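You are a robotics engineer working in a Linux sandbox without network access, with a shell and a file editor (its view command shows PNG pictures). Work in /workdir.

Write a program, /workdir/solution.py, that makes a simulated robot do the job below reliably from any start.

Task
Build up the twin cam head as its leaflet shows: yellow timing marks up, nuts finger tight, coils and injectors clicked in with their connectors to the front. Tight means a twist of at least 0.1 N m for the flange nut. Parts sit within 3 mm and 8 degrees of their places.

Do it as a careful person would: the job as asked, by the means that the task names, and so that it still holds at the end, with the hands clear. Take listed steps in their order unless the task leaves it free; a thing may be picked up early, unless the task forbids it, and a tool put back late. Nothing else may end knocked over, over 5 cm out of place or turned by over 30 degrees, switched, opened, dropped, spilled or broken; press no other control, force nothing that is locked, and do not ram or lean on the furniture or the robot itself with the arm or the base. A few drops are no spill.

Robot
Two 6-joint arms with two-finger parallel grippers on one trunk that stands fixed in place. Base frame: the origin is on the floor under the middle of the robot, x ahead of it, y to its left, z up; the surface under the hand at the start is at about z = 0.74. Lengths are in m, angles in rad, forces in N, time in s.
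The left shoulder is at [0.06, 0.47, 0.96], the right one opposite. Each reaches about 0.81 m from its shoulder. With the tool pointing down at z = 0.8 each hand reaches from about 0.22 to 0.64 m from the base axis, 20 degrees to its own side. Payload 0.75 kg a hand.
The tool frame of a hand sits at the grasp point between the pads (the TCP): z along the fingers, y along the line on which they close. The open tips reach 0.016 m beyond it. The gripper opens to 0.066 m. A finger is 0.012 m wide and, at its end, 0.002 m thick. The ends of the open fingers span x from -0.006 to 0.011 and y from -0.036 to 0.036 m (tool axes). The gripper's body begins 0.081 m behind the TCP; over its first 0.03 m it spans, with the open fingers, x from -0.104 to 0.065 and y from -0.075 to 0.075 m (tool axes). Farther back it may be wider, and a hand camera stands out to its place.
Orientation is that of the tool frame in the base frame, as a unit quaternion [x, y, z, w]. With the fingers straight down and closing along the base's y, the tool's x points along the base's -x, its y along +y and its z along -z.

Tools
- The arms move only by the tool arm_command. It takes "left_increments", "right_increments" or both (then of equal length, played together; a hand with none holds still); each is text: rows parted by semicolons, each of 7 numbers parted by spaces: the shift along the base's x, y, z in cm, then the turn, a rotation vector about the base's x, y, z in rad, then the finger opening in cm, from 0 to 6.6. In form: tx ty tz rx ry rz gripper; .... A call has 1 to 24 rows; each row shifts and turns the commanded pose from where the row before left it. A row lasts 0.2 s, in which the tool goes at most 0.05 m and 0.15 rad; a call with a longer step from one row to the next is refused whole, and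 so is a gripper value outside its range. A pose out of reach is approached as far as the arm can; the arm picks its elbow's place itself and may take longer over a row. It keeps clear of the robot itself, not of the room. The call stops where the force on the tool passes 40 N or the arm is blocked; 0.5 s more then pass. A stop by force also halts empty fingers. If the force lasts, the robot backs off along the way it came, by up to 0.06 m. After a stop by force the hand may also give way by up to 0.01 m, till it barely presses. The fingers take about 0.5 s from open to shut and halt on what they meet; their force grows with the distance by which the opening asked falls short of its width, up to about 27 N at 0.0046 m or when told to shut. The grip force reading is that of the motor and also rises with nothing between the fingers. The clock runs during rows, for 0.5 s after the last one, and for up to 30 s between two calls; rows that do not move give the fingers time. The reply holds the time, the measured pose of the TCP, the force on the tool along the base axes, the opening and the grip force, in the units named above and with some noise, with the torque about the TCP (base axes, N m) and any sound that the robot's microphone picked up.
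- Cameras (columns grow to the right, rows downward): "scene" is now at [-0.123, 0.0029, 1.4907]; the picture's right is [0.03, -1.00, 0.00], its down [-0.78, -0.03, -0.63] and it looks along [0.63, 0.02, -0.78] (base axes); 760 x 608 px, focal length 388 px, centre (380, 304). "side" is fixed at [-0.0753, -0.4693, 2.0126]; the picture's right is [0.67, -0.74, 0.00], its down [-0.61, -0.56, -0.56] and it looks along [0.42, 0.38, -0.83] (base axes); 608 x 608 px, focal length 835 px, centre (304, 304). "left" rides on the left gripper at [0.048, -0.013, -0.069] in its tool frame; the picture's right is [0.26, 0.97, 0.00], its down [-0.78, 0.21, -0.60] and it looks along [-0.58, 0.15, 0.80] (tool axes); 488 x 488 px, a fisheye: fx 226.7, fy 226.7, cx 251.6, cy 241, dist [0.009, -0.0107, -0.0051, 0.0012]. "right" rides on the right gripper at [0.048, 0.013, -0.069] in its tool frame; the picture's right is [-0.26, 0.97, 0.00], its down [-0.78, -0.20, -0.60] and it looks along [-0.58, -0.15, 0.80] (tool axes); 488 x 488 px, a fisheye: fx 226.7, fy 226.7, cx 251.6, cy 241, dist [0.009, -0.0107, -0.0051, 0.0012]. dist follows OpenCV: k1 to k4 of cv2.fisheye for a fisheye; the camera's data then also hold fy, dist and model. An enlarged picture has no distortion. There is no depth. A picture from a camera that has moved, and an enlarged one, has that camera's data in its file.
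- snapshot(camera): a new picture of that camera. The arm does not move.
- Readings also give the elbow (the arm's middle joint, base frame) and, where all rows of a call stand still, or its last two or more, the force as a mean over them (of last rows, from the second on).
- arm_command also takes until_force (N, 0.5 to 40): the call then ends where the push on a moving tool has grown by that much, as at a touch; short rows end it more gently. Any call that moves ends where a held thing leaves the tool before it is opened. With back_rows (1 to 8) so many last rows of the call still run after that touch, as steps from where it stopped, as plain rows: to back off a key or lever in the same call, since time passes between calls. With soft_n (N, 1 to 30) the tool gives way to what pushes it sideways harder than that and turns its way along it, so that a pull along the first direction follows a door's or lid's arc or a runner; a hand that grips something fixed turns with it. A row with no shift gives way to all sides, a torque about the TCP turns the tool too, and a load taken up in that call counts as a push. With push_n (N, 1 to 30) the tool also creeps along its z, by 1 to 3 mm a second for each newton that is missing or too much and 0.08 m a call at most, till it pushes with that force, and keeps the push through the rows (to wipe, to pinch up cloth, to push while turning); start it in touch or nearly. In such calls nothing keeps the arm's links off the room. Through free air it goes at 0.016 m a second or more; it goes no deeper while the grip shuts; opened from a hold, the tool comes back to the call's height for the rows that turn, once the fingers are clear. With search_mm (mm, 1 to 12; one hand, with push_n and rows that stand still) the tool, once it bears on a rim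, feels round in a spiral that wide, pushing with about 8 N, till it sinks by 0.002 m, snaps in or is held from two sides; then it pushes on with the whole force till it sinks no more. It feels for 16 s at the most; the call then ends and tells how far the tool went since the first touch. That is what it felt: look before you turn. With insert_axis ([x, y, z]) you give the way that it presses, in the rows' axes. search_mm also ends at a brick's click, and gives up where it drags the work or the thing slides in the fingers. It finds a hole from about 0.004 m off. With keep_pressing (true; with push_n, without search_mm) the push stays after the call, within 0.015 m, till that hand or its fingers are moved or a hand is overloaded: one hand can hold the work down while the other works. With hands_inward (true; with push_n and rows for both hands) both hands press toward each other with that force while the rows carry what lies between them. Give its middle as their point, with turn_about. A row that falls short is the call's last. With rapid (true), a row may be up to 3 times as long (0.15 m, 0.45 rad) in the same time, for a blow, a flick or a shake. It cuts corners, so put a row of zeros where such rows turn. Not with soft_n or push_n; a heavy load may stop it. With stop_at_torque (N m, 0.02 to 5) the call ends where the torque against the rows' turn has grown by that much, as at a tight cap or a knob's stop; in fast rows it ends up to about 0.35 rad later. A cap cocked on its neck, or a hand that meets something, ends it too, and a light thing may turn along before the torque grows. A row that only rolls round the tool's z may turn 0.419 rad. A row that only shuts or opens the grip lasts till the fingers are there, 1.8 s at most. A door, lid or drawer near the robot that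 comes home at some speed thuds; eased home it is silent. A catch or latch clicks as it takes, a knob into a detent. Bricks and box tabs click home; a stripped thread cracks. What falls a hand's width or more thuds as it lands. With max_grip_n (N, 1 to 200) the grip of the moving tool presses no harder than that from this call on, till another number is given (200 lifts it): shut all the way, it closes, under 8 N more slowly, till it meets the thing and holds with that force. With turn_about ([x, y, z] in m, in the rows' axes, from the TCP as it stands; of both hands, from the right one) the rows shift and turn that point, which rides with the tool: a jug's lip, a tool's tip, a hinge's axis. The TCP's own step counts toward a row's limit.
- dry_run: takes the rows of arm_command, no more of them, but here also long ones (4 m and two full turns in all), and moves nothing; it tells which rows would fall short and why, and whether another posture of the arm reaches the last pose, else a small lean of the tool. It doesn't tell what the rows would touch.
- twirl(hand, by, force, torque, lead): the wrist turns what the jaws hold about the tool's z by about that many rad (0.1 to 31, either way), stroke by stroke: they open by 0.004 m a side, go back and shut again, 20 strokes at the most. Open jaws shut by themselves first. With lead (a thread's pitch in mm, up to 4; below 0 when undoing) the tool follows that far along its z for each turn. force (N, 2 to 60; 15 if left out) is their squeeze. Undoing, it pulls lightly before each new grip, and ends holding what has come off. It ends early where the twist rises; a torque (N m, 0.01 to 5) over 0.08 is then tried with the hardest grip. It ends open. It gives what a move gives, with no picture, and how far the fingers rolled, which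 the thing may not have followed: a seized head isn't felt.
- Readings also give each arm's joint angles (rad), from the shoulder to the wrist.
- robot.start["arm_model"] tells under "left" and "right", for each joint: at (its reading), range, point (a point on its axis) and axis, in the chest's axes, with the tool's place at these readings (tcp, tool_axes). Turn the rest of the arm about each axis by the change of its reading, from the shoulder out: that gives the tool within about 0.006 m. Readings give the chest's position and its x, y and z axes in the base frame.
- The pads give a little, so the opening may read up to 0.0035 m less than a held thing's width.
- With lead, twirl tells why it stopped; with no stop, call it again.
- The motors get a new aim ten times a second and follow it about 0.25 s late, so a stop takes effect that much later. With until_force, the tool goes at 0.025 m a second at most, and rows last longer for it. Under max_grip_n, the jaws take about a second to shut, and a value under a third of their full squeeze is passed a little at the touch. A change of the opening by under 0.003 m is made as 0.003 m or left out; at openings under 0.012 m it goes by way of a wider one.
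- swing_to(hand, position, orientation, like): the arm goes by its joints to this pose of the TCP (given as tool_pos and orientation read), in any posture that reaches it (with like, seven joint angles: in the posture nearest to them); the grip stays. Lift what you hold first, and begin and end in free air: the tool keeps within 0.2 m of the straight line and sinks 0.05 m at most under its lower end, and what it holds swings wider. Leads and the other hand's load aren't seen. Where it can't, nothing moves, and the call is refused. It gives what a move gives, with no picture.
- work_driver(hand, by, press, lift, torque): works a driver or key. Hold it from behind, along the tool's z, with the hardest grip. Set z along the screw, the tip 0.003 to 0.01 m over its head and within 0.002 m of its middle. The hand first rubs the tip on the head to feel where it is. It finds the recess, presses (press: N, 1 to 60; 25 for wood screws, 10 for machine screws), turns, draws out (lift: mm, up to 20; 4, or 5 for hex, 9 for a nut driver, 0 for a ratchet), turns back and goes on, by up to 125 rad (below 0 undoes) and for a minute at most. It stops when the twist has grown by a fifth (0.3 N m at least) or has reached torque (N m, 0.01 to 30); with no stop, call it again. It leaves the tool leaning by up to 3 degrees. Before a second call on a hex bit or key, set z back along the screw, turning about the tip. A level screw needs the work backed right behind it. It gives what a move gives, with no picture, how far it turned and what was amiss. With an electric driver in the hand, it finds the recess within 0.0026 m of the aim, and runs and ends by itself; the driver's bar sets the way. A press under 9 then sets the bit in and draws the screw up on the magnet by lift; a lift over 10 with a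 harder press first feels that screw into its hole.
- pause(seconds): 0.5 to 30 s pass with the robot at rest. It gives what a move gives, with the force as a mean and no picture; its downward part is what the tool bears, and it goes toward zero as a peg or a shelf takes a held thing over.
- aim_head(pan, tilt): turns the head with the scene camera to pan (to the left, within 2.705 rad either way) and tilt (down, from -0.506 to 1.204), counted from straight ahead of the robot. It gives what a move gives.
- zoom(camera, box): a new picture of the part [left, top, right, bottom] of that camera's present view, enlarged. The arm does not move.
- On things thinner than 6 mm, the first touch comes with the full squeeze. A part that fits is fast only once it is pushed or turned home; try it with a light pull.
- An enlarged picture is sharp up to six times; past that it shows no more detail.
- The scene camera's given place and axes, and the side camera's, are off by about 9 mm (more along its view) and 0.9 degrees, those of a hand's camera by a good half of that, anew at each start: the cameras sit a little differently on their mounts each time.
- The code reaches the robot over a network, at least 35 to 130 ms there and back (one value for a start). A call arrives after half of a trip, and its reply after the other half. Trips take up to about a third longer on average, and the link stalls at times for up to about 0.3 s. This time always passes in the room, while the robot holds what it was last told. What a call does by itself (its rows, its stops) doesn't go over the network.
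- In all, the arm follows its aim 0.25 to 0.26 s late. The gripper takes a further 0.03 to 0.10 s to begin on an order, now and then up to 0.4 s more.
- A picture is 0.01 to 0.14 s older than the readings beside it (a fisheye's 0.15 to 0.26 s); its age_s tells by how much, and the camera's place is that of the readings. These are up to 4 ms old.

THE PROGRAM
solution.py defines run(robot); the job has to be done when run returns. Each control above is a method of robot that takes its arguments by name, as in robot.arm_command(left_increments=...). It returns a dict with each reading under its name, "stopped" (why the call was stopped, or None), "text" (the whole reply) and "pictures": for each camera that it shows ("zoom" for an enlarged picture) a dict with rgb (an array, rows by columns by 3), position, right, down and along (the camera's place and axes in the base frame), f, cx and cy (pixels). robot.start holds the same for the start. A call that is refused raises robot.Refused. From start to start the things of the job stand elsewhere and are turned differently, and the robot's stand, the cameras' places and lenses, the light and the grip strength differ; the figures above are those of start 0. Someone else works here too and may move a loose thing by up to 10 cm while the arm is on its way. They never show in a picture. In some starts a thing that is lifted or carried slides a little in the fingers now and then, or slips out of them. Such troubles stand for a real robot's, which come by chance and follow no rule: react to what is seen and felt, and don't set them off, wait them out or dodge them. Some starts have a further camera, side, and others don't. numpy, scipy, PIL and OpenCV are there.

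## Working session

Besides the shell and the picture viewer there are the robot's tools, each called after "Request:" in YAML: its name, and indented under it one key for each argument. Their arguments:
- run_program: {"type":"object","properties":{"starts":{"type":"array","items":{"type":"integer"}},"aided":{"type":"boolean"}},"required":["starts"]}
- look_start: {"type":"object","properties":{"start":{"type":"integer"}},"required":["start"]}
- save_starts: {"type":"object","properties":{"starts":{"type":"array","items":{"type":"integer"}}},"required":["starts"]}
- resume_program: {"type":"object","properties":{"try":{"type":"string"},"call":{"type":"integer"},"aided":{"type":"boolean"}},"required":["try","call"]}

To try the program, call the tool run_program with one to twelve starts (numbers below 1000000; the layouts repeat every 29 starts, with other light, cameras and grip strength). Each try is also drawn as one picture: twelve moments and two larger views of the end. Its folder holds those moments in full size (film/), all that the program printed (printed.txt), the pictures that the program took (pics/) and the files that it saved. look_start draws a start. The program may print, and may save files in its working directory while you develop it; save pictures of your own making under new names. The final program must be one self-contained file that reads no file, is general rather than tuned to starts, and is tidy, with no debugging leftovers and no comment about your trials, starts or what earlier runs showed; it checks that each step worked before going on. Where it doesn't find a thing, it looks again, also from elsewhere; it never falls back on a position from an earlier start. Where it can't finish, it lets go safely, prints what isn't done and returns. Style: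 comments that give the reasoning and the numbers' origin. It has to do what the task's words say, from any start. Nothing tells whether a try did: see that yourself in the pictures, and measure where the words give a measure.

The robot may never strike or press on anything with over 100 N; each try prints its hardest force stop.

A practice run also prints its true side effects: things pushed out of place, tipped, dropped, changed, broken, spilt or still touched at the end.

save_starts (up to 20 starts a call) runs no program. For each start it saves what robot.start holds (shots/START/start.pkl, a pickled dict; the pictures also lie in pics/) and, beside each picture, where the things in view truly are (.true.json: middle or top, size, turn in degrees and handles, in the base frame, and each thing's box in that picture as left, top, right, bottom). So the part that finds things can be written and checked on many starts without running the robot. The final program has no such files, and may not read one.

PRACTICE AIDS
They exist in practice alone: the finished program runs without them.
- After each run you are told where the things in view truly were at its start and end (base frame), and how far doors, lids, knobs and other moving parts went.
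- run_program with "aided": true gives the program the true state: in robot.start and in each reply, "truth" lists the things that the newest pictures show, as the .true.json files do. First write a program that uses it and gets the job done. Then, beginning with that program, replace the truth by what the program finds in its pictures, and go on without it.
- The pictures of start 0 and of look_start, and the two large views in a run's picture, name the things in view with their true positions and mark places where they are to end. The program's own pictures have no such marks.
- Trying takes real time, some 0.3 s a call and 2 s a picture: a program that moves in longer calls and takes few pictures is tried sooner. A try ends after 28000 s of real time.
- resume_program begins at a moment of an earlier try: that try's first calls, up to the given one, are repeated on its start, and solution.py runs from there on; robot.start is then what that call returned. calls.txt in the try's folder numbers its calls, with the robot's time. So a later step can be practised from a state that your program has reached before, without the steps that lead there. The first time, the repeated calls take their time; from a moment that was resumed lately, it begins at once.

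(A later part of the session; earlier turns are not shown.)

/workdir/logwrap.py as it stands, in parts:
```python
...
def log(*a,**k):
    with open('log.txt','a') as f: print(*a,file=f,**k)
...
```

Request:
run_program:
  starts: [6,8,30,31,32,33,34,36,38,39,42,43]
  aided: true

```text
start 6: the program ran to its end; ended at 2343 s after 1301 calls; force stops 0; side effects: none; picture: runs/053_start6/film.png
truly, at the start (base frame, m): bucket tappet middle [0.525, 0.325, 0.755], turned -90.0 degrees; bucket tappet middle [0.525, 0.377, 0.755], turned -90.0 degrees; bucket tappet middle [0.525, 0.429, 0.755], turned -90.0 degrees; bucket tappet middle [0.525, 0.481, 0.755], turned -90.0 degrees; bucket tappet middle [0.581, 0.325, 0.755], turned -90.0 degrees; bucket tappet middle [0.581, 0.377, 0.755], turned -90.0 degrees; bucket tappet middle [0.581, 0.429, 0.755], turned -90.0 degrees; bucket tappet middle [0.581, 0.481, 0.755], turned -90.0 degrees; blue banded camshaft middle [0.619, -0.18, 0.773], turned -90.0 degrees; red banded camshaft middle [0.683, -0.18, 0.773], turned -90.0 degrees; bearing bridge middle [0.452, -0.143, 0.749], turned -11.0 degrees; bearing bridge middle [0.552, -0.128, 0.749], turned -3.0 degrees; flange nut middle [0.552, -0.242, 0.746], turned -109.0 degrees; flange nut middle [0.508, -0.203, 0.746], turned -100.0 degrees; flange nut middle [0.41, -0.251, 0.746], turned -121.0 degrees; flange nut middle [0.559, -0.325, 0.746], turned -81.0 degrees
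truly, at the end (base frame, m): bucket tappet middle [0.55, 0.064, 0.823], turned -89.0 degrees; bucket tappet middle [0.55, 0.099, 0.823], turned -165.0 degrees; bucket tappet middle [0.55, 0.151, 0.823], turned -121.0 degrees; bucket tappet middle [0.55, 0.187, 0.823], turned -163.0 degrees; bucket tappet middle [0.64, 0.063, 0.823], turned -74.0 degrees; bucket tappet middle [0.64, 0.099, 0.823], turned 180.0 degrees; bucket tappet middle [0.64, 0.151, 0.823], turned -77.0 degrees; bucket tappet middle [0.64, 0.187, 0.823], turned -120.0 degrees; blue banded camshaft middle [0.55, 0.131, 0.85], turned -90.0 degrees; red banded camshaft middle [0.64, 0.13, 0.85], turned -90.0 degrees; bearing bridge middle [0.595, 0.03, 0.859], turned -90.0 degrees; bearing bridge middle [0.595, 0.221, 0.859], turned -90.0 degrees; flange nut middle [0.665, 0.22, 0.875], turned -118.0 degrees; flange nut middle [0.525, 0.03, 0.875], turned 153.0 degrees; flange nut middle [0.665, 0.03, 0.875], turned -11.0 degrees; flange nut middle [0.525, 0.22, 0.875], turned -72.0 degrees
Setback: the nut is not where it was.
ALL DONE []

start 8: the program ran to its end; ended at 2698 s after 1552 calls; force stops 0; side effects: none; picture: runs/053_start8/film.png
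truly, at the start (base frame, m): bucket tappet middle [0.525, 0.325, 0.755], turned -90.0 degrees; bucket tappet middle [0.525, 0.377, 0.755], turned -90.0 degrees; bucket tappet middle [0.525, 0.429, 0.755], turned -90.0 degrees; bucket tappet middle [0.525, 0.481, 0.755], turned -90.0 degrees; bucket tappet middle [0.581, 0.325, 0.755], turned -90.0 degrees; bucket tappet middle [0.581, 0.377, 0.755], turned -90.0 degrees; bucket tappet middle [0.581, 0.429, 0.755], turned -90.0 degrees; bucket tappet middle [0.581, 0.481, 0.755], turned -90.0 degrees; blue banded camshaft middle [0.619, -0.18, 0.773], turned -90.0 degrees; red banded camshaft middle [0.683, -0.18, 0.773], turned -90.0 degrees; bearing bridge middle [0.555, -0.102, 0.749], turned 5.0 degrees; bearing bridge middle [0.445, -0.106, 0.749], turned -34.0 degrees; flange nut middle [0.489, -0.212, 0.746], turned -97.0 degrees; flange nut middle [0.561, -0.292, 0.746], turned -107.0 degrees; flange nut middle [0.408, -0.205, 0.746], turned -89.0 degrees; flange nut middle [0.494, -0.292, 0.746], turned -63.0 degrees
truly, at the end (base frame, m): bucket tappet middle [0.55, 0.063, 0.823], turned -165.0 degrees; bucket tappet middle [0.55, 0.099, 0.823], turned -106.0 degrees; bucket tappet middle [0.55, 0.151, 0.823], turned -120.0 degrees; bucket tappet middle [0.55, 0.187, 0.823], turned -165.0 degrees; bucket tappet middle [0.64, 0.063, 0.823], turned -71.0 degrees; bucket tappet middle [0.64, 0.099, 0.823], turned -105.0 degrees; bucket tappet middle [0.64, 0.151, 0.823], turned -145.0 degrees; bucket tappet middle [0.64, 0.187, 0.823], turned -104.0 degrees; blue banded camshaft middle [0.55, 0.131, 0.85], turned -90.0 degrees; red banded camshaft middle [0.64, 0.131, 0.85], turned -90.0 degrees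; bearing bridge middle [0.595, 0.221, 0.859], turned -90.0 degrees; bearing bridge middle [0.595, 0.03, 0.859], turned -90.0 degrees; flange nut middle [0.425, -0.012, 0.746], turned -126.0 degrees; flange nut middle [0.525, 0.22, 0.875], turned -134.0 degrees; flange nut middle [0.665, 0.03, 0.875], turned -72.0 degrees; flange nut middle [0.665, 0.22, 0.875], turned 2.0 degrees
Setback: the nut is not where it was.
Setback: no hand can get at the nut.
Setback: no hand can get at the nut.
Setback: no hand can get at the nut.
Setback: no hand can get at the nut.
Setback: no hand can get at the nut.
Setback: no hand can get at the nut.
Setback: no hand can get at the nut.
Setback: no hand can get at the nut.
Setback: no hand can get at the nut.
FAILED 13 the nut could not be fitted
Setback: the injector slipped out of the fingers.
Setback: the injector is not where it was.
Setback: the fingers do not get to the injector.
Setback: no hand can get at the injector.
Setback: the fingers do not get to the injector.
Setback: no hand can get at the injector.
Setback: the fingers do not get to the injector.
Setback: the fingers do not get to the injector.
Setback: the fingers do not get to the injector.
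Setback: the fingers do not get to the injector.
FAILED 16 the injector could not be fitted
NOT DONE [13, 16]

start 30: the program ran to its end; ended at 978 s after 570 calls; force stops 0; side effects: none; picture: runs/053_start30/film.png
truly, at the start (base frame, m): bucket tappet middle [0.525, 0.325, 0.755], turned -90.0 degrees; bucket tappet middle [0.525, 0.377, 0.755], turned -90.0 degrees; bucket tappet middle [0.525, 0.429, 0.755], turned -90.0 degrees; bucket tappet middle [0.525, 0.481, 0.755], turned -90.0 degrees; bucket tappet middle [0.581, 0.325, 0.755], turned -90.0 degrees; bucket tappet middle [0.581, 0.377, 0.755], turned -90.0 degrees; bucket tappet middle [0.581, 0.429, 0.755], turned -90.0 degrees; bucket tappet middle [0.581, 0.481, 0.755], turned -90.0 degrees; blue banded camshaft middle [0.619, -0.18, 0.773], turned -90.0 degrees; red banded camshaft middle [0.683, -0.18, 0.773], turned -90.0 degrees; bearing bridge middle [0.557, -0.137, 0.749], turned 0.0 degrees; bearing bridge middle [0.431, -0.155, 0.749], turned -35.0 degrees; flange nut middle [0.543, -0.244, 0.746], turned -82.0 degrees; flange nut middle [0.621, -0.342, 0.746], turned -93.0 degrees; flange nut middle [0.541, -0.296, 0.746], turned -99.0 degrees; flange nut middle [0.37, -0.285, 0.746], turned -67.0 degrees
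truly, at the end (base frame, m): bucket tappet middle [0.55, 0.063, 0.823], turned -87.0 degrees; bucket tappet middle [0.55, 0.099, 0.823], turned -164.0 degrees; bucket tappet middle [0.55, 0.151, 0.823], turned -120.0 degrees; bucket tappet middle [0.55, 0.187, 0.823], turned -165.0 degrees; bucket tappet middle [0.64, 0.063, 0.823], turned -72.0 degrees; bucket tappet middle [0.64, 0.099, 0.823], turned 180.0 degrees; bucket tappet middle [0.64, 0.151, 0.823], turned -145.0 degrees; bucket tappet middle [0.64, 0.187, 0.823], turned -135.0 degrees; blue banded camshaft middle [0.55, 0.131, 0.85], turned -90.0 degrees; red banded camshaft middle [0.64, 0.131, 0.85], turned -90.0 degrees; bearing bridge middle [0.557, -0.137, 0.749], turned 0.0 degrees; bearing bridge middle [0.359, -0.005, 0.749], turned -116.0 degrees; flange nut middle [0.543, -0.244, 0.746], turned -82.0 degrees; flange nut middle [0.621, -0.342, 0.746], turned -93.0 degrees; flange nut middle [0.541, -0.296, 0.746], turned -99.0 degrees; flange nut middle [0.37, -0.285, 0.746], turned -67.0 degrees
Setback: the camshaft slipped out of the fingers.
Setback: the left arm was stopped on its way.
Setback: the left arm was stopped on its way.
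Setback: the camshaft slipped out of the fingers.
Setback: something is in the way of the bridge.
Setback: something is in the way of the bridge.
Setback: something is in the way of the bridge.
Setback: the bridge slipped out of the fingers.
Setback: no hand can get at the bridge.
Setback: no hand can get at the bridge.
Setback: no hand can get at the bridge.
Setback: no hand can get at the bridge.
Setback: no hand can get at the bridge.
Setback: no hand can get at the bridge.
FAILED 10 the bridge could not be fitted
NOT DONE [10]

start 31: the program ran to its end; ended at 2474 s after 1341 calls; force stops 0; side effects: none; picture: runs/053_start31/film.png
truly, at the start (base frame, m): bucket tappet middle [0.525, 0.325, 0.755], turned -90.0 degrees; bucket tappet middle [0.525, 0.377, 0.755], turned -90.0 degrees; bucket tappet middle [0.525, 0.429, 0.755], turned -90.0 degrees; bucket tappet middle [0.525, 0.481, 0.755], turned -90.0 degrees; bucket tappet middle [0.581, 0.325, 0.755], turned -90.0 degrees; bucket tappet middle [0.581, 0.377, 0.755], turned -90.0 degrees; bucket tappet middle [0.581, 0.429, 0.755], turned -90.0 degrees; bucket tappet middle [0.581, 0.481, 0.755], turned -90.0 degrees; blue banded camshaft middle [0.619, -0.18, 0.773], turned -90.0 degrees; red banded camshaft middle [0.683, -0.18, 0.773], turned -90.0 degrees; bearing bridge middle [0.434, -0.126, 0.749], turned 26.0 degrees; bearing bridge middle [0.553, -0.13, 0.749], turned 7.0 degrees; flange nut middle [0.509, -0.202, 0.746], turned -104.0 degrees; flange nut middle [0.456, -0.238, 0.746], turned -116.0 degrees; flange nut middle [0.411, -0.247, 0.746], turned -116.0 degrees; flange nut middle [0.391, -0.3, 0.746], turned -60.0 degrees
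truly, at the end (base frame, m): bucket tappet middle [0.55, 0.063, 0.823], turned -90.0 degrees; bucket tappet middle [0.55, 0.099, 0.823], turned -165.0 degrees; bucket tappet middle [0.55, 0.151, 0.823], turned -121.0 degrees; bucket tappet middle [0.55, 0.187, 0.823], turned -165.0 degrees; bucket tappet middle [0.64, 0.063, 0.823], turned -75.0 degrees; bucket tappet middle [0.64, 0.099, 0.823], turned -106.0 degrees; bucket tappet middle [0.64, 0.151, 0.823], turned -74.0 degrees; bucket tappet middle [0.64, 0.187, 0.823], turned -106.0 degrees; blue banded camshaft middle [0.55, 0.13, 0.85], turned -90.0 degrees; red banded camshaft middle [0.64, 0.13, 0.85], turned -90.0 degrees; bearing bridge middle [0.595, 0.03, 0.859], turned 90.0 degrees; bearing bridge middle [0.595, 0.22, 0.859], turned -90.0 degrees; flange nut middle [0.525, 0.22, 0.875], turned -132.0 degrees; flange nut middle [0.665, 0.22, 0.875], turned -176.0 degrees; flange nut middle [0.525, 0.03, 0.875], turned 153.0 degrees; flange nut middle [0.665, 0.03, 0.875], turned -71.0 degrees
Setback: the nut slipped out of the fingers.
ALL DONE []

start 32: the program ran to its end; ended at 2465 s after 1345 calls; force stops 2, the hardest at 40 N; side effects: none; picture: runs/053_start32/film.png
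truly, at the start (base frame, m): bucket tappet middle [0.525, 0.325, 0.755], turned -90.0 degrees; bucket tappet middle [0.525, 0.377, 0.755], turned -90.0 degrees; bucket tappet middle [0.525, 0.429, 0.755], turned -90.0 degrees; bucket tappet middle [0.525, 0.481, 0.755], turned -90.0 degrees; bucket tappet middle [0.581, 0.325, 0.755], turned -90.0 degrees; bucket tappet middle [0.581, 0.377, 0.755], turned -90.0 degrees; bucket tappet middle [0.581, 0.429, 0.755], turned -90.0 degrees; bucket tappet middle [0.581, 0.481, 0.755], turned -90.0 degrees; blue banded camshaft middle [0.619, -0.18, 0.773], turned -90.0 degrees; red banded camshaft middle [0.683, -0.18, 0.773], turned -90.0 degrees; bearing bridge middle [0.425, -0.143, 0.749], turned 4.0 degrees; bearing bridge middle [0.485, -0.119, 0.749], turned 3.0 degrees; flange nut middle [0.562, -0.176, 0.746], turned -108.0 degrees; flange nut middle [0.56, -0.287, 0.746], turned -100.0 degrees; flange nut middle [0.471, -0.276, 0.746], turned -98.0 degrees; flange nut middle [0.495, -0.321, 0.746], turned -88.0 degrees
truly, at the end (base frame, m): bucket tappet middle [0.55, 0.063, 0.823], turned -166.0 degrees; bucket tappet middle [0.55, 0.099, 0.823], turned -90.0 degrees; bucket tappet middle [0.55, 0.151, 0.823], turned -120.0 degrees; bucket tappet middle [0.55, 0.187, 0.823], turned -166.0 degrees; bucket tappet middle [0.64, 0.063, 0.823], turned -75.0 degrees; bucket tappet middle [0.64, 0.099, 0.823], turned -104.0 degrees; bucket tappet middle [0.64, 0.151, 0.823], turned -148.0 degrees; bucket tappet middle [0.64, 0.187, 0.823], turned -105.0 degrees; blue banded camshaft middle [0.55, 0.13, 0.85], turned -90.0 degrees; red banded camshaft middle [0.64, 0.13, 0.85], turned -90.0 degrees; bearing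 bridge middle [0.595, 0.03, 0.859], turned -90.0 degrees; bearing bridge middle [0.596, 0.22, 0.859], turned -90.0 degrees; flange nut middle [0.525, 0.22, 0.875], turned -133.0 degrees; flange nut middle [0.665, 0.22, 0.875], turned -59.0 degrees; flange nut middle [0.665, 0.03, 0.875], turned -74.0 degrees; flange nut middle [0.525, 0.03, 0.875], turned -27.0 degrees
ALL DONE []

start 33: the program ran to its end; ended at 1050 s after 672 calls; force stops 1, the hardest at 40 N; side effects: none; picture: runs/053_start33/film.png
truly, at the start (base frame, m): bucket tappet middle [0.525, 0.325, 0.755], turned -90.0 degrees; bucket tappet middle [0.525, 0.377, 0.755], turned -90.0 degrees; bucket tappet middle [0.525, 0.429, 0.755], turned -90.0 degrees; bucket tappet middle [0.525, 0.481, 0.755], turned -90.0 degrees; bucket tappet middle [0.581, 0.325, 0.755], turned -90.0 degrees; bucket tappet middle [0.581, 0.377, 0.755], turned -90.0 degrees; bucket tappet middle [0.581, 0.429, 0.755], turned -90.0 degrees; bucket tappet middle [0.581, 0.481, 0.755], turned -90.0 degrees; blue banded camshaft middle [0.619, -0.18, 0.773], turned -90.0 degrees; red banded camshaft middle [0.683, -0.18, 0.773], turned -90.0 degrees; bearing bridge middle [0.447, -0.023, 0.749], turned -8.0 degrees; bearing bridge middle [0.55, -0.105, 0.749], turned 0.0 degrees; flange nut middle [0.454, -0.212, 0.746], turned -63.0 degrees; flange nut middle [0.563, -0.345, 0.746], turned -70.0 degrees; flange nut middle [0.47, -0.273, 0.746], turned -112.0 degrees; flange nut middle [0.561, -0.29, 0.746], turned -56.0 degrees
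truly, at the end (base frame, m): bucket tappet middle [0.55, 0.063, 0.823], turned -90.0 degrees; bucket tappet middle [0.55, 0.099, 0.823], turned -165.0 degrees; bucket tappet middle [0.55, 0.151, 0.823], turned -120.0 degrees; bucket tappet middle [0.55, 0.187, 0.823], turned -165.0 degrees; bucket tappet middle [0.64, 0.063, 0.823], turned -75.0 degrees; bucket tappet middle [0.64, 0.099, 0.823], turned 180.0 degrees; bucket tappet middle [0.64, 0.151, 0.823], turned -72.0 degrees; bucket tappet middle [0.64, 0.187, 0.823], turned -120.0 degrees; blue banded camshaft middle [0.55, 0.131, 0.85], turned -90.0 degrees; red banded camshaft middle [0.64, 0.131, 0.85], turned -90.0 degrees; bearing bridge middle [0.595, 0.03, 0.859], turned -90.0 degrees; bearing bridge middle [0.596, 0.22, 0.859], turned -90.0 degrees; flange nut middle [0.649, 0.03, 0.876], turned -88.0 degrees; flange nut middle [0.563, -0.345, 0.746], turned -70.0 degrees; flange nut middle [0.47, -0.273, 0.746], turned -112.0 degrees; flange nut middle [0.561, -0.29, 0.746], turned -56.0 degrees
Setback: the bridge is not where it was.
Setback: the nut is not on its stud.
Setback: the nut is not on its stud.
Setback: the nut is not on its stud.
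Setback: the left arm does not reach [659.  38. 890.].
Setback: the left arm does not reach [659.  38. 890.].
Setback: the left arm does not reach [659.  38. 890.].
Setback: the left arm does not reach [659.  38. 890.].
Setback: the left arm does not reach [659.  38. 890.].
Setback: the left arm does not reach [659.  38. 890.].
Setback: the left arm does not reach [659.  38. 890.].
FAILED 12 the nut could not be fitted
Setback: the left arm does not reach [659.  38. 890.].
Setback: the left arm does not reach [659.  38. 890.].
Setback: the left arm does not reach [659.  38. 890.].
Setback: the left arm does not reach [659.  38. 890.].
Setback: the left arm does not reach [659.  38. 890.].
Setback: the left arm does not reach [659.  38. 890.].
Setback: the left arm does not reach [659.  38. 890.].
Setback: the left arm does not reach [659.  38. 890.].
Setback: the left arm does not reach [659.  38. 890.].
Setback: the left arm does not reach [659.  38. 890.].
FAILED 13 the nut could not be fitted
Setback: the left arm does not reach [659.  38. 890.].
Setback: the left arm does not reach [659.  38. 892.].
Setback: the left arm does not reach [659.  38. 898.].
NOT DONE [12, 13]

start 34: the program ran to its end; ended at 2452 s after 1453 calls; force stops 1, the hardest at 40 N; side effects: none; picture: runs/053_start34/film.png
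truly, at the start (base frame, m): bucket tappet middle [0.525, 0.325, 0.755], turned -90.0 degrees; bucket tappet middle [0.525, 0.377, 0.755], turned -90.0 degrees; bucket tappet middle [0.525, 0.429, 0.755], turned -90.0 degrees; bucket tappet middle [0.525, 0.481, 0.755], turned -90.0 degrees; bucket tappet middle [0.581, 0.325, 0.755], turned -90.0 degrees; bucket tappet middle [0.581, 0.377, 0.755], turned -90.0 degrees; bucket tappet middle [0.581, 0.429, 0.755], turned -90.0 degrees; bucket tappet middle [0.581, 0.481, 0.755], turned -90.0 degrees; blue banded camshaft middle [0.619, -0.18, 0.773], turned -90.0 degrees; red banded camshaft middle [0.683, -0.18, 0.773], turned -90.0 degrees; bearing bridge middle [0.45, -0.068, 0.749], turned 0.0 degrees; bearing bridge middle [0.516, -0.11, 0.749], turned -16.0 degrees; flange nut middle [0.553, -0.219, 0.746], turned -112.0 degrees; flange nut middle [0.507, -0.339, 0.746], turned -104.0 degrees; flange nut middle [0.41, -0.129, 0.746], turned -71.0 degrees; flange nut middle [0.501, -0.219, 0.746], turned -52.0 degrees
truly, at the end (base frame, m): bucket tappet middle [0.55, 0.063, 0.823], turned -90.0 degrees; bucket tappet middle [0.55, 0.099, 0.823], turned -165.0 degrees; bucket tappet middle [0.55, 0.151, 0.823], turned -120.0 degrees; bucket tappet middle [0.55, 0.187, 0.823], turned -165.0 degrees; bucket tappet middle [0.64, 0.063, 0.823], turned -74.0 degrees; bucket tappet middle [0.64, 0.099, 0.823], turned -180.0 degrees; bucket tappet middle [0.64, 0.151, 0.823], turned -74.0 degrees; bucket tappet middle [0.64, 0.187, 0.823], turned -135.0 degrees; blue banded camshaft middle [0.55, 0.13, 0.85], turned -90.0 degrees; red banded camshaft middle [0.64, 0.13, 0.85], turned -90.0 degrees; bearing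 bridge middle [0.595, 0.03, 0.859], turned -90.0 degrees; bearing bridge middle [0.595, 0.22, 0.859], turned -90.0 degrees; flange nut middle [0.525, 0.22, 0.875], turned -131.0 degrees; flange nut middle [0.665, 0.22, 0.875], turned -53.0 degrees; flange nut middle [0.668, 0.053, 0.831], turned 66.0 degrees; flange nut middle [0.525, 0.03, 0.875], turned -146.0 degrees
Setback: the nut is not on its stud.
Setback: the nut is not on its stud.
Setback: the fingers missed the nut.
Setback: the fingers missed the nut.
Setback: the fingers missed the nut.
Setback: the nut is not on its stud.
Setback: no hand can get at the nut.
Setback: no hand can get at the nut.
Setback: the nut is nowhere to be seen.
Setback: no hand can get at the nut.
FAILED 12 the nut could not be fitted
NOT DONE [12]

start 36: the program ran to its end; ended at 2438 s after 1264 calls; force stops 0; side effects: none; picture: runs/053_start36/film.png
truly, at the start (base frame, m): bucket tappet middle [0.525, 0.325, 0.755], turned -90.0 degrees; bucket tappet middle [0.525, 0.377, 0.755], turned -90.0 degrees; bucket tappet middle [0.525, 0.429, 0.755], turned -90.0 degrees; bucket tappet middle [0.525, 0.481, 0.755], turned -90.0 degrees; bucket tappet middle [0.581, 0.325, 0.755], turned -90.0 degrees; bucket tappet middle [0.581, 0.377, 0.755], turned -90.0 degrees; bucket tappet middle [0.581, 0.429, 0.755], turned -90.0 degrees; bucket tappet middle [0.581, 0.481, 0.755], turned -90.0 degrees; blue banded camshaft middle [0.619, -0.18, 0.773], turned -90.0 degrees; red banded camshaft middle [0.683, -0.18, 0.773], turned -90.0 degrees; bearing bridge middle [0.436, -0.138, 0.749], turned 5.0 degrees; bearing bridge middle [0.496, -0.115, 0.749], turned -11.0 degrees; flange nut middle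 [0.559, -0.261, 0.746], turned -110.0 degrees; flange nut middle [0.557, -0.314, 0.746], turned -115.0 degrees; flange nut middle [0.463, -0.278, 0.746], turned -112.0 degrees; flange nut middle [0.407, -0.303, 0.746], turned -55.0 degrees
truly, at the end (base frame, m): bucket tappet middle [0.55, 0.063, 0.823], turned -89.0 degrees; bucket tappet middle [0.55, 0.099, 0.823], turned -165.0 degrees; bucket tappet middle [0.55, 0.151, 0.823], turned -118.0 degrees; bucket tappet middle [0.55, 0.187, 0.823], turned -180.0 degrees; bucket tappet middle [0.64, 0.063, 0.823], turned -74.0 degrees; bucket tappet middle [0.64, 0.099, 0.823], turned -135.0 degrees; bucket tappet middle [0.64, 0.151, 0.823], turned -149.0 degrees; bucket tappet middle [0.64, 0.187, 0.823], turned -105.0 degrees; blue banded camshaft middle [0.55, 0.13, 0.85], turned -90.0 degrees; red banded camshaft middle [0.64, 0.13, 0.85], turned -90.0 degrees; bearing bridge middle [0.596, 0.03, 0.859], turned 90.0 degrees; bearing bridge middle [0.595, 0.22, 0.859], turned -90.0 degrees; flange nut middle [0.525, 0.22, 0.875], turned -132.0 degrees; flange nut middle [0.665, 0.22, 0.875], turned -59.0 degrees; flange nut middle [0.525, 0.03, 0.875], turned 152.0 degrees; flange nut middle [0.665, 0.03, 0.875], turned -12.0 degrees
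Setback: the bridge is not where it was.
ALL DONE []

start 38: the program ran to its end; ended at 2428 s after 1310 calls; force stops 0; side effects: none; picture: runs/053_start38/film.png
truly, at the start (base frame, m): bucket tappet middle [0.525, 0.325, 0.755], turned -90.0 degrees; bucket tappet middle [0.525, 0.377, 0.755], turned -90.0 degrees; bucket tappet middle [0.525, 0.429, 0.755], turned -90.0 degrees; bucket tappet middle [0.525, 0.481, 0.755], turned -90.0 degrees; bucket tappet middle [0.581, 0.325, 0.755], turned -90.0 degrees; bucket tappet middle [0.581, 0.377, 0.755], turned -90.0 degrees; bucket tappet middle [0.581, 0.429, 0.755], turned -90.0 degrees; bucket tappet middle [0.581, 0.481, 0.755], turned -90.0 degrees; blue banded camshaft middle [0.619, -0.18, 0.773], turned -90.0 degrees; red banded camshaft middle [0.683, -0.18, 0.773], turned -90.0 degrees; bearing bridge middle [0.431, -0.139, 0.749], turned 8.0 degrees; bearing bridge middle [0.549, -0.11, 0.749], turned -4.0 degrees; flange nut middle [0.444, -0.255, 0.746], turned -87.0 degrees; flange nut middle [0.492, -0.218, 0.746], turned -100.0 degrees; flange nut middle [0.545, -0.266, 0.746], turned -78.0 degrees; flange nut middle [0.538, -0.339, 0.746], turned -63.0 degrees
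truly, at the end (base frame, m): bucket tappet middle [0.55, 0.063, 0.823], turned -89.0 degrees; bucket tappet middle [0.55, 0.099, 0.823], turned -165.0 degrees; bucket tappet middle [0.55, 0.151, 0.823], turned -120.0 degrees; bucket tappet middle [0.55, 0.187, 0.823], turned -165.0 degrees; bucket tappet middle [0.64, 0.063, 0.823], turned -73.0 degrees; bucket tappet middle [0.64, 0.099, 0.823], turned -104.0 degrees; bucket tappet middle [0.64, 0.151, 0.823], turned -150.0 degrees; bucket tappet middle [0.64, 0.187, 0.823], turned -104.0 degrees; blue banded camshaft middle [0.55, 0.13, 0.85], turned -90.0 degrees; red banded camshaft middle [0.64, 0.13, 0.85], turned -90.0 degrees; bearing bridge middle [0.595, 0.03, 0.859], turned -90.0 degrees; bearing bridge middle [0.595, 0.22, 0.859], turned -90.0 degrees; flange nut middle [0.665, 0.03, 0.875], turned -13.0 degrees; flange nut middle [0.525, 0.03, 0.875], turned 153.0 degrees; flange nut middle [0.525, 0.22, 0.875], turned -73.0 degrees; flange nut middle [0.665, 0.22, 0.875], turned 2.0 degrees
ALL DONE []

start 39: the program ran to its end; ended at 2459 s after 1321 calls; force stops 0; side effects: none; picture: runs/053_start39/film.png
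truly, at the start (base frame, m): bucket tappet middle [0.525, 0.325, 0.755], turned -90.0 degrees; bucket tappet middle [0.525, 0.377, 0.755], turned -90.0 degrees; bucket tappet middle [0.525, 0.429, 0.755], turned -90.0 degrees; bucket tappet middle [0.525, 0.481, 0.755], turned -90.0 degrees; bucket tappet middle [0.581, 0.325, 0.755], turned -90.0 degrees; bucket tappet middle [0.581, 0.377, 0.755], turned -90.0 degrees; bucket tappet middle [0.581, 0.429, 0.755], turned -90.0 degrees; bucket tappet middle [0.581, 0.481, 0.755], turned -90.0 degrees; blue banded camshaft middle [0.619, -0.18, 0.773], turned -90.0 degrees; red banded camshaft middle [0.683, -0.18, 0.773], turned -90.0 degrees; bearing bridge middle [0.473, -0.125, 0.749], turned -1.0 degrees; bearing bridge middle [0.531, -0.121, 0.749], turned -3.0 degrees; flange nut middle [0.546, -0.26, 0.746], turned -106.0 degrees; flange nut middle [0.614, -0.337, 0.746], turned -107.0 degrees; flange nut middle [0.4, -0.182, 0.746], turned -73.0 degrees; flange nut middle [0.429, -0.264, 0.746], turned -59.0 degrees
truly, at the end (base frame, m): bucket tappet middle [0.55, 0.063, 0.823], turned -90.0 degrees; bucket tappet middle [0.55, 0.099, 0.823], turned -165.0 degrees; bucket tappet middle [0.55, 0.151, 0.823], turned -120.0 degrees; bucket tappet middle [0.55, 0.187, 0.823], turned -165.0 degrees; bucket tappet middle [0.64, 0.063, 0.823], turned -76.0 degrees; bucket tappet middle [0.64, 0.099, 0.823], turned -105.0 degrees; bucket tappet middle [0.64, 0.151, 0.823], turned -151.0 degrees; bucket tappet middle [0.64, 0.187, 0.823], turned -106.0 degrees; blue banded camshaft middle [0.55, 0.13, 0.85], turned -90.0 degrees; red banded camshaft middle [0.64, 0.131, 0.85], turned -90.0 degrees; bearing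 bridge middle [0.595, 0.03, 0.859], turned -90.0 degrees; bearing bridge middle [0.595, 0.22, 0.859], turned -90.0 degrees; flange nut middle [0.665, 0.22, 0.875], turned -58.0 degrees; flange nut middle [0.525, 0.22, 0.875], turned -132.0 degrees; flange nut middle [0.665, 0.03, 0.875], turned -10.0 degrees; flange nut middle [0.525, 0.03, 0.875], turned -27.0 degrees
ALL DONE []

start 42: the program ran to its end; ended at 2667 s after 1512 calls; force stops 0; side effects: none; picture: runs/053_start42/film.png
truly, at the start (base frame, m): bucket tappet middle [0.525, 0.325, 0.755], turned -90.0 degrees; bucket tappet middle [0.525, 0.377, 0.755], turned -90.0 degrees; bucket tappet middle [0.525, 0.429, 0.755], turned -90.0 degrees; bucket tappet middle [0.525, 0.481, 0.755], turned -90.0 degrees; bucket tappet middle [0.581, 0.325, 0.755], turned -90.0 degrees; bucket tappet middle [0.581, 0.377, 0.755], turned -90.0 degrees; bucket tappet middle [0.581, 0.429, 0.755], turned -90.0 degrees; bucket tappet middle [0.581, 0.481, 0.755], turned -90.0 degrees; blue banded camshaft middle [0.619, -0.18, 0.773], turned -90.0 degrees; red banded camshaft middle [0.683, -0.18, 0.773], turned -90.0 degrees; bearing bridge middle [0.552, -0.147, 0.749], turned -6.0 degrees; bearing bridge middle [0.457, -0.151, 0.749], turned -27.0 degrees; flange nut middle [0.544, -0.257, 0.746], turned -103.0 degrees; flange nut middle [0.557, -0.294, 0.746], turned -97.0 degrees; flange nut middle [0.47, -0.274, 0.746], turned -99.0 degrees; flange nut middle [0.509, -0.294, 0.746], turned -98.0 degrees
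truly, at the end (base frame, m): bucket tappet middle [0.55, 0.063, 0.823], turned -90.0 degrees; bucket tappet middle [0.55, 0.099, 0.823], turned -164.0 degrees; bucket tappet middle [0.55, 0.151, 0.823], turned -119.0 degrees; bucket tappet middle [0.55, 0.187, 0.823], turned -163.0 degrees; bucket tappet middle [0.64, 0.063, 0.823], turned -75.0 degrees; bucket tappet middle [0.64, 0.099, 0.823], turned 180.0 degrees; bucket tappet middle [0.64, 0.151, 0.823], turned -74.0 degrees; bucket tappet middle [0.64, 0.187, 0.823], turned -121.0 degrees; blue banded camshaft middle [0.55, 0.131, 0.85], turned -90.0 degrees; red banded camshaft middle [0.64, 0.131, 0.85], turned -90.0 degrees; bearing bridge middle [0.595, 0.22, 0.859], turned -90.0 degrees; bearing bridge middle [0.596, 0.03, 0.859], turned -90.0 degrees; flange nut middle [0.665, 0.22, 0.875], turned -55.0 degrees; flange nut middle [0.525, 0.22, 0.875], turned -69.0 degrees; flange nut middle [0.864, 0.071, 0.75], turned 75.0 degrees; flange nut middle [0.525, 0.03, 0.875], turned -136.0 degrees
Setback: the left arm was stopped on its way.
Setback: the left arm was stopped on its way.
Setback: the left arm was stopped on its way.
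Setback: the fingers do not get to the bridge.
Setback: the nut is not on its stud.
Setback: the nut is not on its stud.
Setback: the fingers missed the nut.
Setback: the nut is not on its stud.
Setback: the nut is nowhere to be seen.
Setback: the nut is nowhere to be seen.
Setback: the nut is nowhere to be seen.
Setback: the nut is nowhere to be seen.
Setback: the nut is nowhere to be seen.
Setback: the nut is nowhere to be seen.
FAILED 12 the nut could not be fitted
NOT DONE [12]

start 43: the program ran to its end; ended at 2298 s after 1386 calls; force stops 0; side effects: none; picture: runs/053_start43/film.png
truly, at the start (base frame, m): bucket tappet middle [0.525, 0.325, 0.755], turned -90.0 degrees; bucket tappet middle [0.525, 0.377, 0.755], turned -90.0 degrees; bucket tappet middle [0.525, 0.429, 0.755], turned -90.0 degrees; bucket tappet middle [0.525, 0.481, 0.755], turned -90.0 degrees; bucket tappet middle [0.581, 0.325, 0.755], turned -90.0 degrees; bucket tappet middle [0.581, 0.377, 0.755], turned -90.0 degrees; bucket tappet middle [0.581, 0.429, 0.755], turned -90.0 degrees; bucket tappet middle [0.581, 0.481, 0.755], turned -90.0 degrees; blue banded camshaft middle [0.619, -0.18, 0.773], turned -90.0 degrees; red banded camshaft middle [0.683, -0.18, 0.773], turned -90.0 degrees; bearing bridge middle [0.559, -0.142, 0.749], turned 0.0 degrees; bearing bridge middle [0.457, -0.108, 0.749], turned 17.0 degrees; flange nut middle [0.435, -0.214, 0.746], turned -124.0 degrees; flange nut middle [0.543, -0.339, 0.746], turned -113.0 degrees; flange nut middle [0.521, -0.195, 0.746], turned -88.0 degrees; flange nut middle [0.442, -0.267, 0.746], turned -94.0 degrees
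truly, at the end (base frame, m): bucket tappet middle [0.55, 0.063, 0.823], turned -89.0 degrees; bucket tappet middle [0.55, 0.099, 0.823], turned -161.0 degrees; bucket tappet middle [0.55, 0.151, 0.823], turned -119.0 degrees; bucket tappet middle [0.55, 0.187, 0.823], turned -165.0 degrees; bucket tappet middle [0.64, 0.063, 0.823], turned -76.0 degrees; bucket tappet middle [0.64, 0.099, 0.823], turned -179.0 degrees; bucket tappet middle [0.64, 0.151, 0.823], turned -74.0 degrees; bucket tappet middle [0.64, 0.187, 0.823], turned -135.0 degrees; blue banded camshaft middle [0.55, 0.13, 0.85], turned -90.0 degrees; red banded camshaft middle [0.64, 0.13, 0.85], turned -90.0 degrees; bearing bridge middle [0.596, 0.22, 0.859], turned -90.0 degrees; bearing bridge middle [0.596, 0.03, 0.859], turned 90.0 degrees; flange nut middle [0.954, -0.096, 0.747], turned -6.0 degrees; flange nut middle [0.525, 0.22, 0.875], turned -134.0 degrees; flange nut middle [0.665, 0.22, 0.875], turned -126.0 degrees; flange nut middle [0.525, 0.03, 0.875], turned 161.0 degrees
Setback: the nut slipped out of the fingers.
Setback: the nut is not on its stud.
Setback: the nut is nowhere to be seen.
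Setback: the nut is nowhere to be seen.
Setback: the nut is nowhere to be seen.
Setback: the nut is nowhere to be seen.
Setback: the nut is nowhere to be seen.
Setback: no hand can get at the nut.
Setback: no hand can get at the nut.
Setback: no hand can get at the nut.
FAILED 12 the nut could not be fitted
Setback: the coil slipped out of the fingers.
NOT DONE [12]
```

```bash
cd /workdir; cat > lg3.sh <<'EOF'
#!/bin/bash
# lg3.sh RUN PATTERN LINES [WIDTH]: log from the first line matching PATTERN
sed -n "/$2/,\$p" runs/$1/log.txt | sed 's/np.float64//g; s/np.True_/T/g; s/np.False_/F/g; s/array//g; s/  */ /g' | cut -c1-${4:-150} | head -$3
EOF
chmod +x lg3.sh; for r in 33 34; do echo "#### $r"; ./lg3.sh 053_start$r "===== fit_nut" 200 | grep -v "guess\|lower\|^ at\|grasp\|spot" | sed -n '8,48p'; done
```

```text
#### 33
 [v062] look nut marks 0.87 part 0.88 0.82 [ 0.61 -0.18 0.04 -0.01 0.02 -0.12] hand [-0.05 -0.02 -0.08 -0.02 -0.01 0.01]
 grip 12.3 [ 1.49 -0.05 0.25 -0.69 -0.83 0.42] 23.9
 lifted [ 1.67 -0.48 25.26 -0.64 -1.05 0.35] [ 3.9 -4.2 -5.6] t 944.0 call 575
 [v063] look nut marks 0.49 part 0.64 0.69 [ 1. 0.02 0.64 -0.78 4.02 -0.73] hand [ 0.12 0.2 0.08 -0.03 0.09 0.08]
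 go miss [ 0.6 -0.32 1.07 -0.12 0.03 0.11]
 poised [-0.47 -0.02 3.03]
 STOPPED stopped in row 4 (left hand): the force on the tool passed its limit at 40 N (the readings are from after the stop); the commanded pose is no
 down [-1.02 -4.6 -0.58] 0.0
 down [ 1.25 -2.01 -0.04] -0.1
 ENTER False [ 1.05 -1.86 -0.04 -1.72 -1.47 0.36] call 586
 [v064] look nut marks 0.57 part 0.67 0.66 [ 1.5 -0.03 -0.14 0.95 7.31 4.08] hand [-0.07 -0.02 0.04 -0.01 -0.04 -0.04]
 go miss [ 1.3 3.7 -3.1 0.68 0.54 0.67]
 go miss [ 1.13 1.67 1.12 0.2 -0.05 0.16]
 poised [0.5 0.07 0.99]
 down [-0.28 -0.78 -1.89] 4.9
 ENTER True [-0.49 -0.63 -1.89 -0.07 -0.39 -0.46] call 596
 [v065] look nut marks 0.67 part 0.69 0.68 [ 5.46 0.4 0.15 0.35 0.05 -0.03] hand [ 0.19 0.01 -0.06 0.26 0.03 0.4 ]
 ON? [ 4.79 -3.26 0.19 0.94 -0.31 0.49]
TROUBLE the nut is not on its stud ('v066', ([669., 26., 898.]), [(([665., 29., 898.]), 1, -8.0), (([ 561., -290., 746.]), 0, -56.0)])
===== fit_nut [ 70. -95. 135.] attempt 1 t 979.1 call 602
 strokes ((0.5784967102406324), 56) 45.0
 [v067] look nut marks 0.71 part 0.59 0.58 [-1.82 0.19 -0.46 0.67 3.18 -0.24] hand [ 0.25 0.1 -0.12 0.02 0.11 0.22]
 go miss [ 0.56 0.49 0.28 0.24 0.37 -0.17]
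 poised [0.55 0.8 5.3 ]
 down [ 0.74 -0.75 -0.95] 3.8
 down [ 0.56 -0.89 -0.96] 4.1
 press [ 1.12 0.42 -1.23] 5.1
 ENTER True [ 0.92 0.56 -1.23 -0.01 -0.59 -0.09] call 620
 [v068] look nut marks 0.68 part 0.61 0.58 [-4.43 -0.54 0.19 -0.48 -2.45 -0.94] hand [-0.12 -0.01 0.06 0.21 0.01 0.06]
 ON? [-2.21 2.43 1.45 -0.14 -0.37 -0.99]
TROUBLE the nut is not on its stud ('v069', ([662., 30., 902.]), [(([662., 30., 902.]), 3, -9.0), (([ 561., -290., 746.]), 0, -56.0)])
===== fit_nut [ 70. -95. 135.] attempt 2 t 1009.0 call 626
 strokes ((0.5906832693887989), 56) 45.0
 [v070] look nut marks 0.7 part 0.64 0.69 [ 3.08 0.28 -0.35 0.02 1.76 -0.95] hand [ 0.16 0.09 -0.06 -0.01 0.06 0.13]
 go miss [ 0.12 -0.13 1.94 -0.06 0.08 -0.61]
 go miss [-1.14 0.23 -1.06 0.22 0.17 -0.64]
 go miss [-0.75 0.11 -0.75 0.13 0.02 -0.39]
 poised [-0.72 0.62 3.34]
 down [-2.95 0.32 -0.71] -7.2
 down [-2.74 0.72 -0.83] -5.5
 press [-3.81 -0.27 -1.08] 7.1
#### 34
 [v056] look nut marks 0.77 part 0.79 0.75 [ 0.12 0.32 0.13 -0.01 0.01 0.2 ] hand [ 0.16 0.11 -0.58 -0.01 -0.11 -0.05]
 grip 12.2 [ 1.49 -0.37 0.87 -0.85 -1.12 0.35] 25.6
 lifted [ 1.43 -1.86 26.58 -1.18 -1.4 0.11] [ 3.5 -4.2 -6. ] t 926.4 call 547
 [v057] look nut marks 0.75 part 0.53 0.56 [ 0.15 0.07 -0.15 -0.21 4.28 0.65] hand [ 0.11 -0.19 -0.1 -0.01 -0.03 -0.11]
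 go miss [-1.04 -1.15 0.13 -0.04 0.16 0.17]
 STOPPED stopped in row 3 (left hand): the force on the tool passed its limit at 40 N (the readings are from after the stop); the commanded pose is no
 poised [ 0.29 0.63 -1.23]
 ENTER True [ 0.09 0.78 -1.23 -0.85 -0.7 0.66] call 562
 [v058] look nut marks 0.62 part 0.62 0.66 [ 5.22 0.46 -0.92 0.11 1.53 -0.29] hand [ 0.02 -0.03 0.01 -0.05 0.04 -0.09]
 ON? [ 4.37 -2.38 -0.5 0. 0.45 0.18]
TROUBLE the nut is not on its stud ('v059', ([669., 28., 893.]), [(([665., 30., 894.]), 0, -5.0), (([ 553., -219., 746.]), 0, -112.0)])
===== fit_nut [ 70. -95. 135.] attempt 1 t 953.8 call 568
 strokes ((0.5446779271205159), 54) 45.0
 [v060] look nut marks 0.73 part 0.65 0.69 [-0.24 -0.09 -0.08 -0.1 0.21 -0.21] hand [-0.01 -0.13 -0.04 0.01 -0.04 -0.07]
 go miss [-0.03 0.21 -4.63 -0.32 0.39 0.19]
 poised [0.23 0.45 2.23]
 down [ 1.57 -0.16 -0.62] 2.0
 down [ 1.06 -0.42 -0.67] -0.9
 press [ 0.9 0.04 -0.83] 6.5
 press [ 3.91 16.17 -22.91] 1.5
 ENTER True [ 3.71 16.32 -22.91 1.63 3.72 2.13] call 583
 [v061] look nut marks 0.63 part 0.77 0.83 [ 0.02 -0.42 0.07 -0.2 -0.19 0.18] hand [-0.07 0.02 0.05 -0.02 -0.05 -0.06]
 ON? [ 4.69 16.65 -21.83 0.79 3.7 1.41]
TROUBLE the nut is not on its stud ('v062', ([671., 47., 875.]), [(([668., 49., 876.]), 2, -4.0), (([ 553., -219., 746.]), 0, -112.0)])
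===== fit_nut [ 70. -95. 135.] attempt 2 t 982.7 call 589
 strokes ((0.5504794244035559), 56) 45.0
 [v063] look nut marks 0.67 part 0.70 0.61 [ 2.93 0.72 0.77 0.15 0.32 -0.98] hand [ 0.13 0.11 -0.04 0.09 0.14 0.18]
 go miss [ 0.32 0.33 0.56 -0.15 0.11 -0.42]
 poised [0.38 0.02 2.92]
 down [-0.36 -1.98 0.5 ] 3.6
 down [-0.73 -2.85 0.6 ] 1.1
 ENTER False [-0.93 -2.7 0.6 -1.58 -2.39 0.24] call 601
 [v064] look nut marks 0.68 part 0.71 0.60 [ 0.42 0.03 -0.02 0.2 -0.22 -0.45] hand [ 0.14 0.06 -0.07 0.01 0.08 0.09]
 go miss [-1.03 -0.99 1.33 -0.23 -0.13 -0.37]
 poised [0.24 0.55 2.09]
 down [ 1.69 -0.43 -0.6 ] 4.0
 down [ 3.29 0.11 -0.37] 0.4
 ENTER False [ 3.09 0.26 -0.37 -0.77 -1.33 0.98] call 618
 [v065] look nut marks 0.7 part 0.72 0.60 [ 0.14 0.02 0.01 0.18 -0.01 -0.22] hand [ 0.14 0.07 -0.07 0.03 0.1 0.12]
 go miss [-0.74 -1.62 2.23 -0.66 -0.18 -0.05]
 go miss [-1.02 -1.36 1.02 -0.18 -0.17 -0.22]
```

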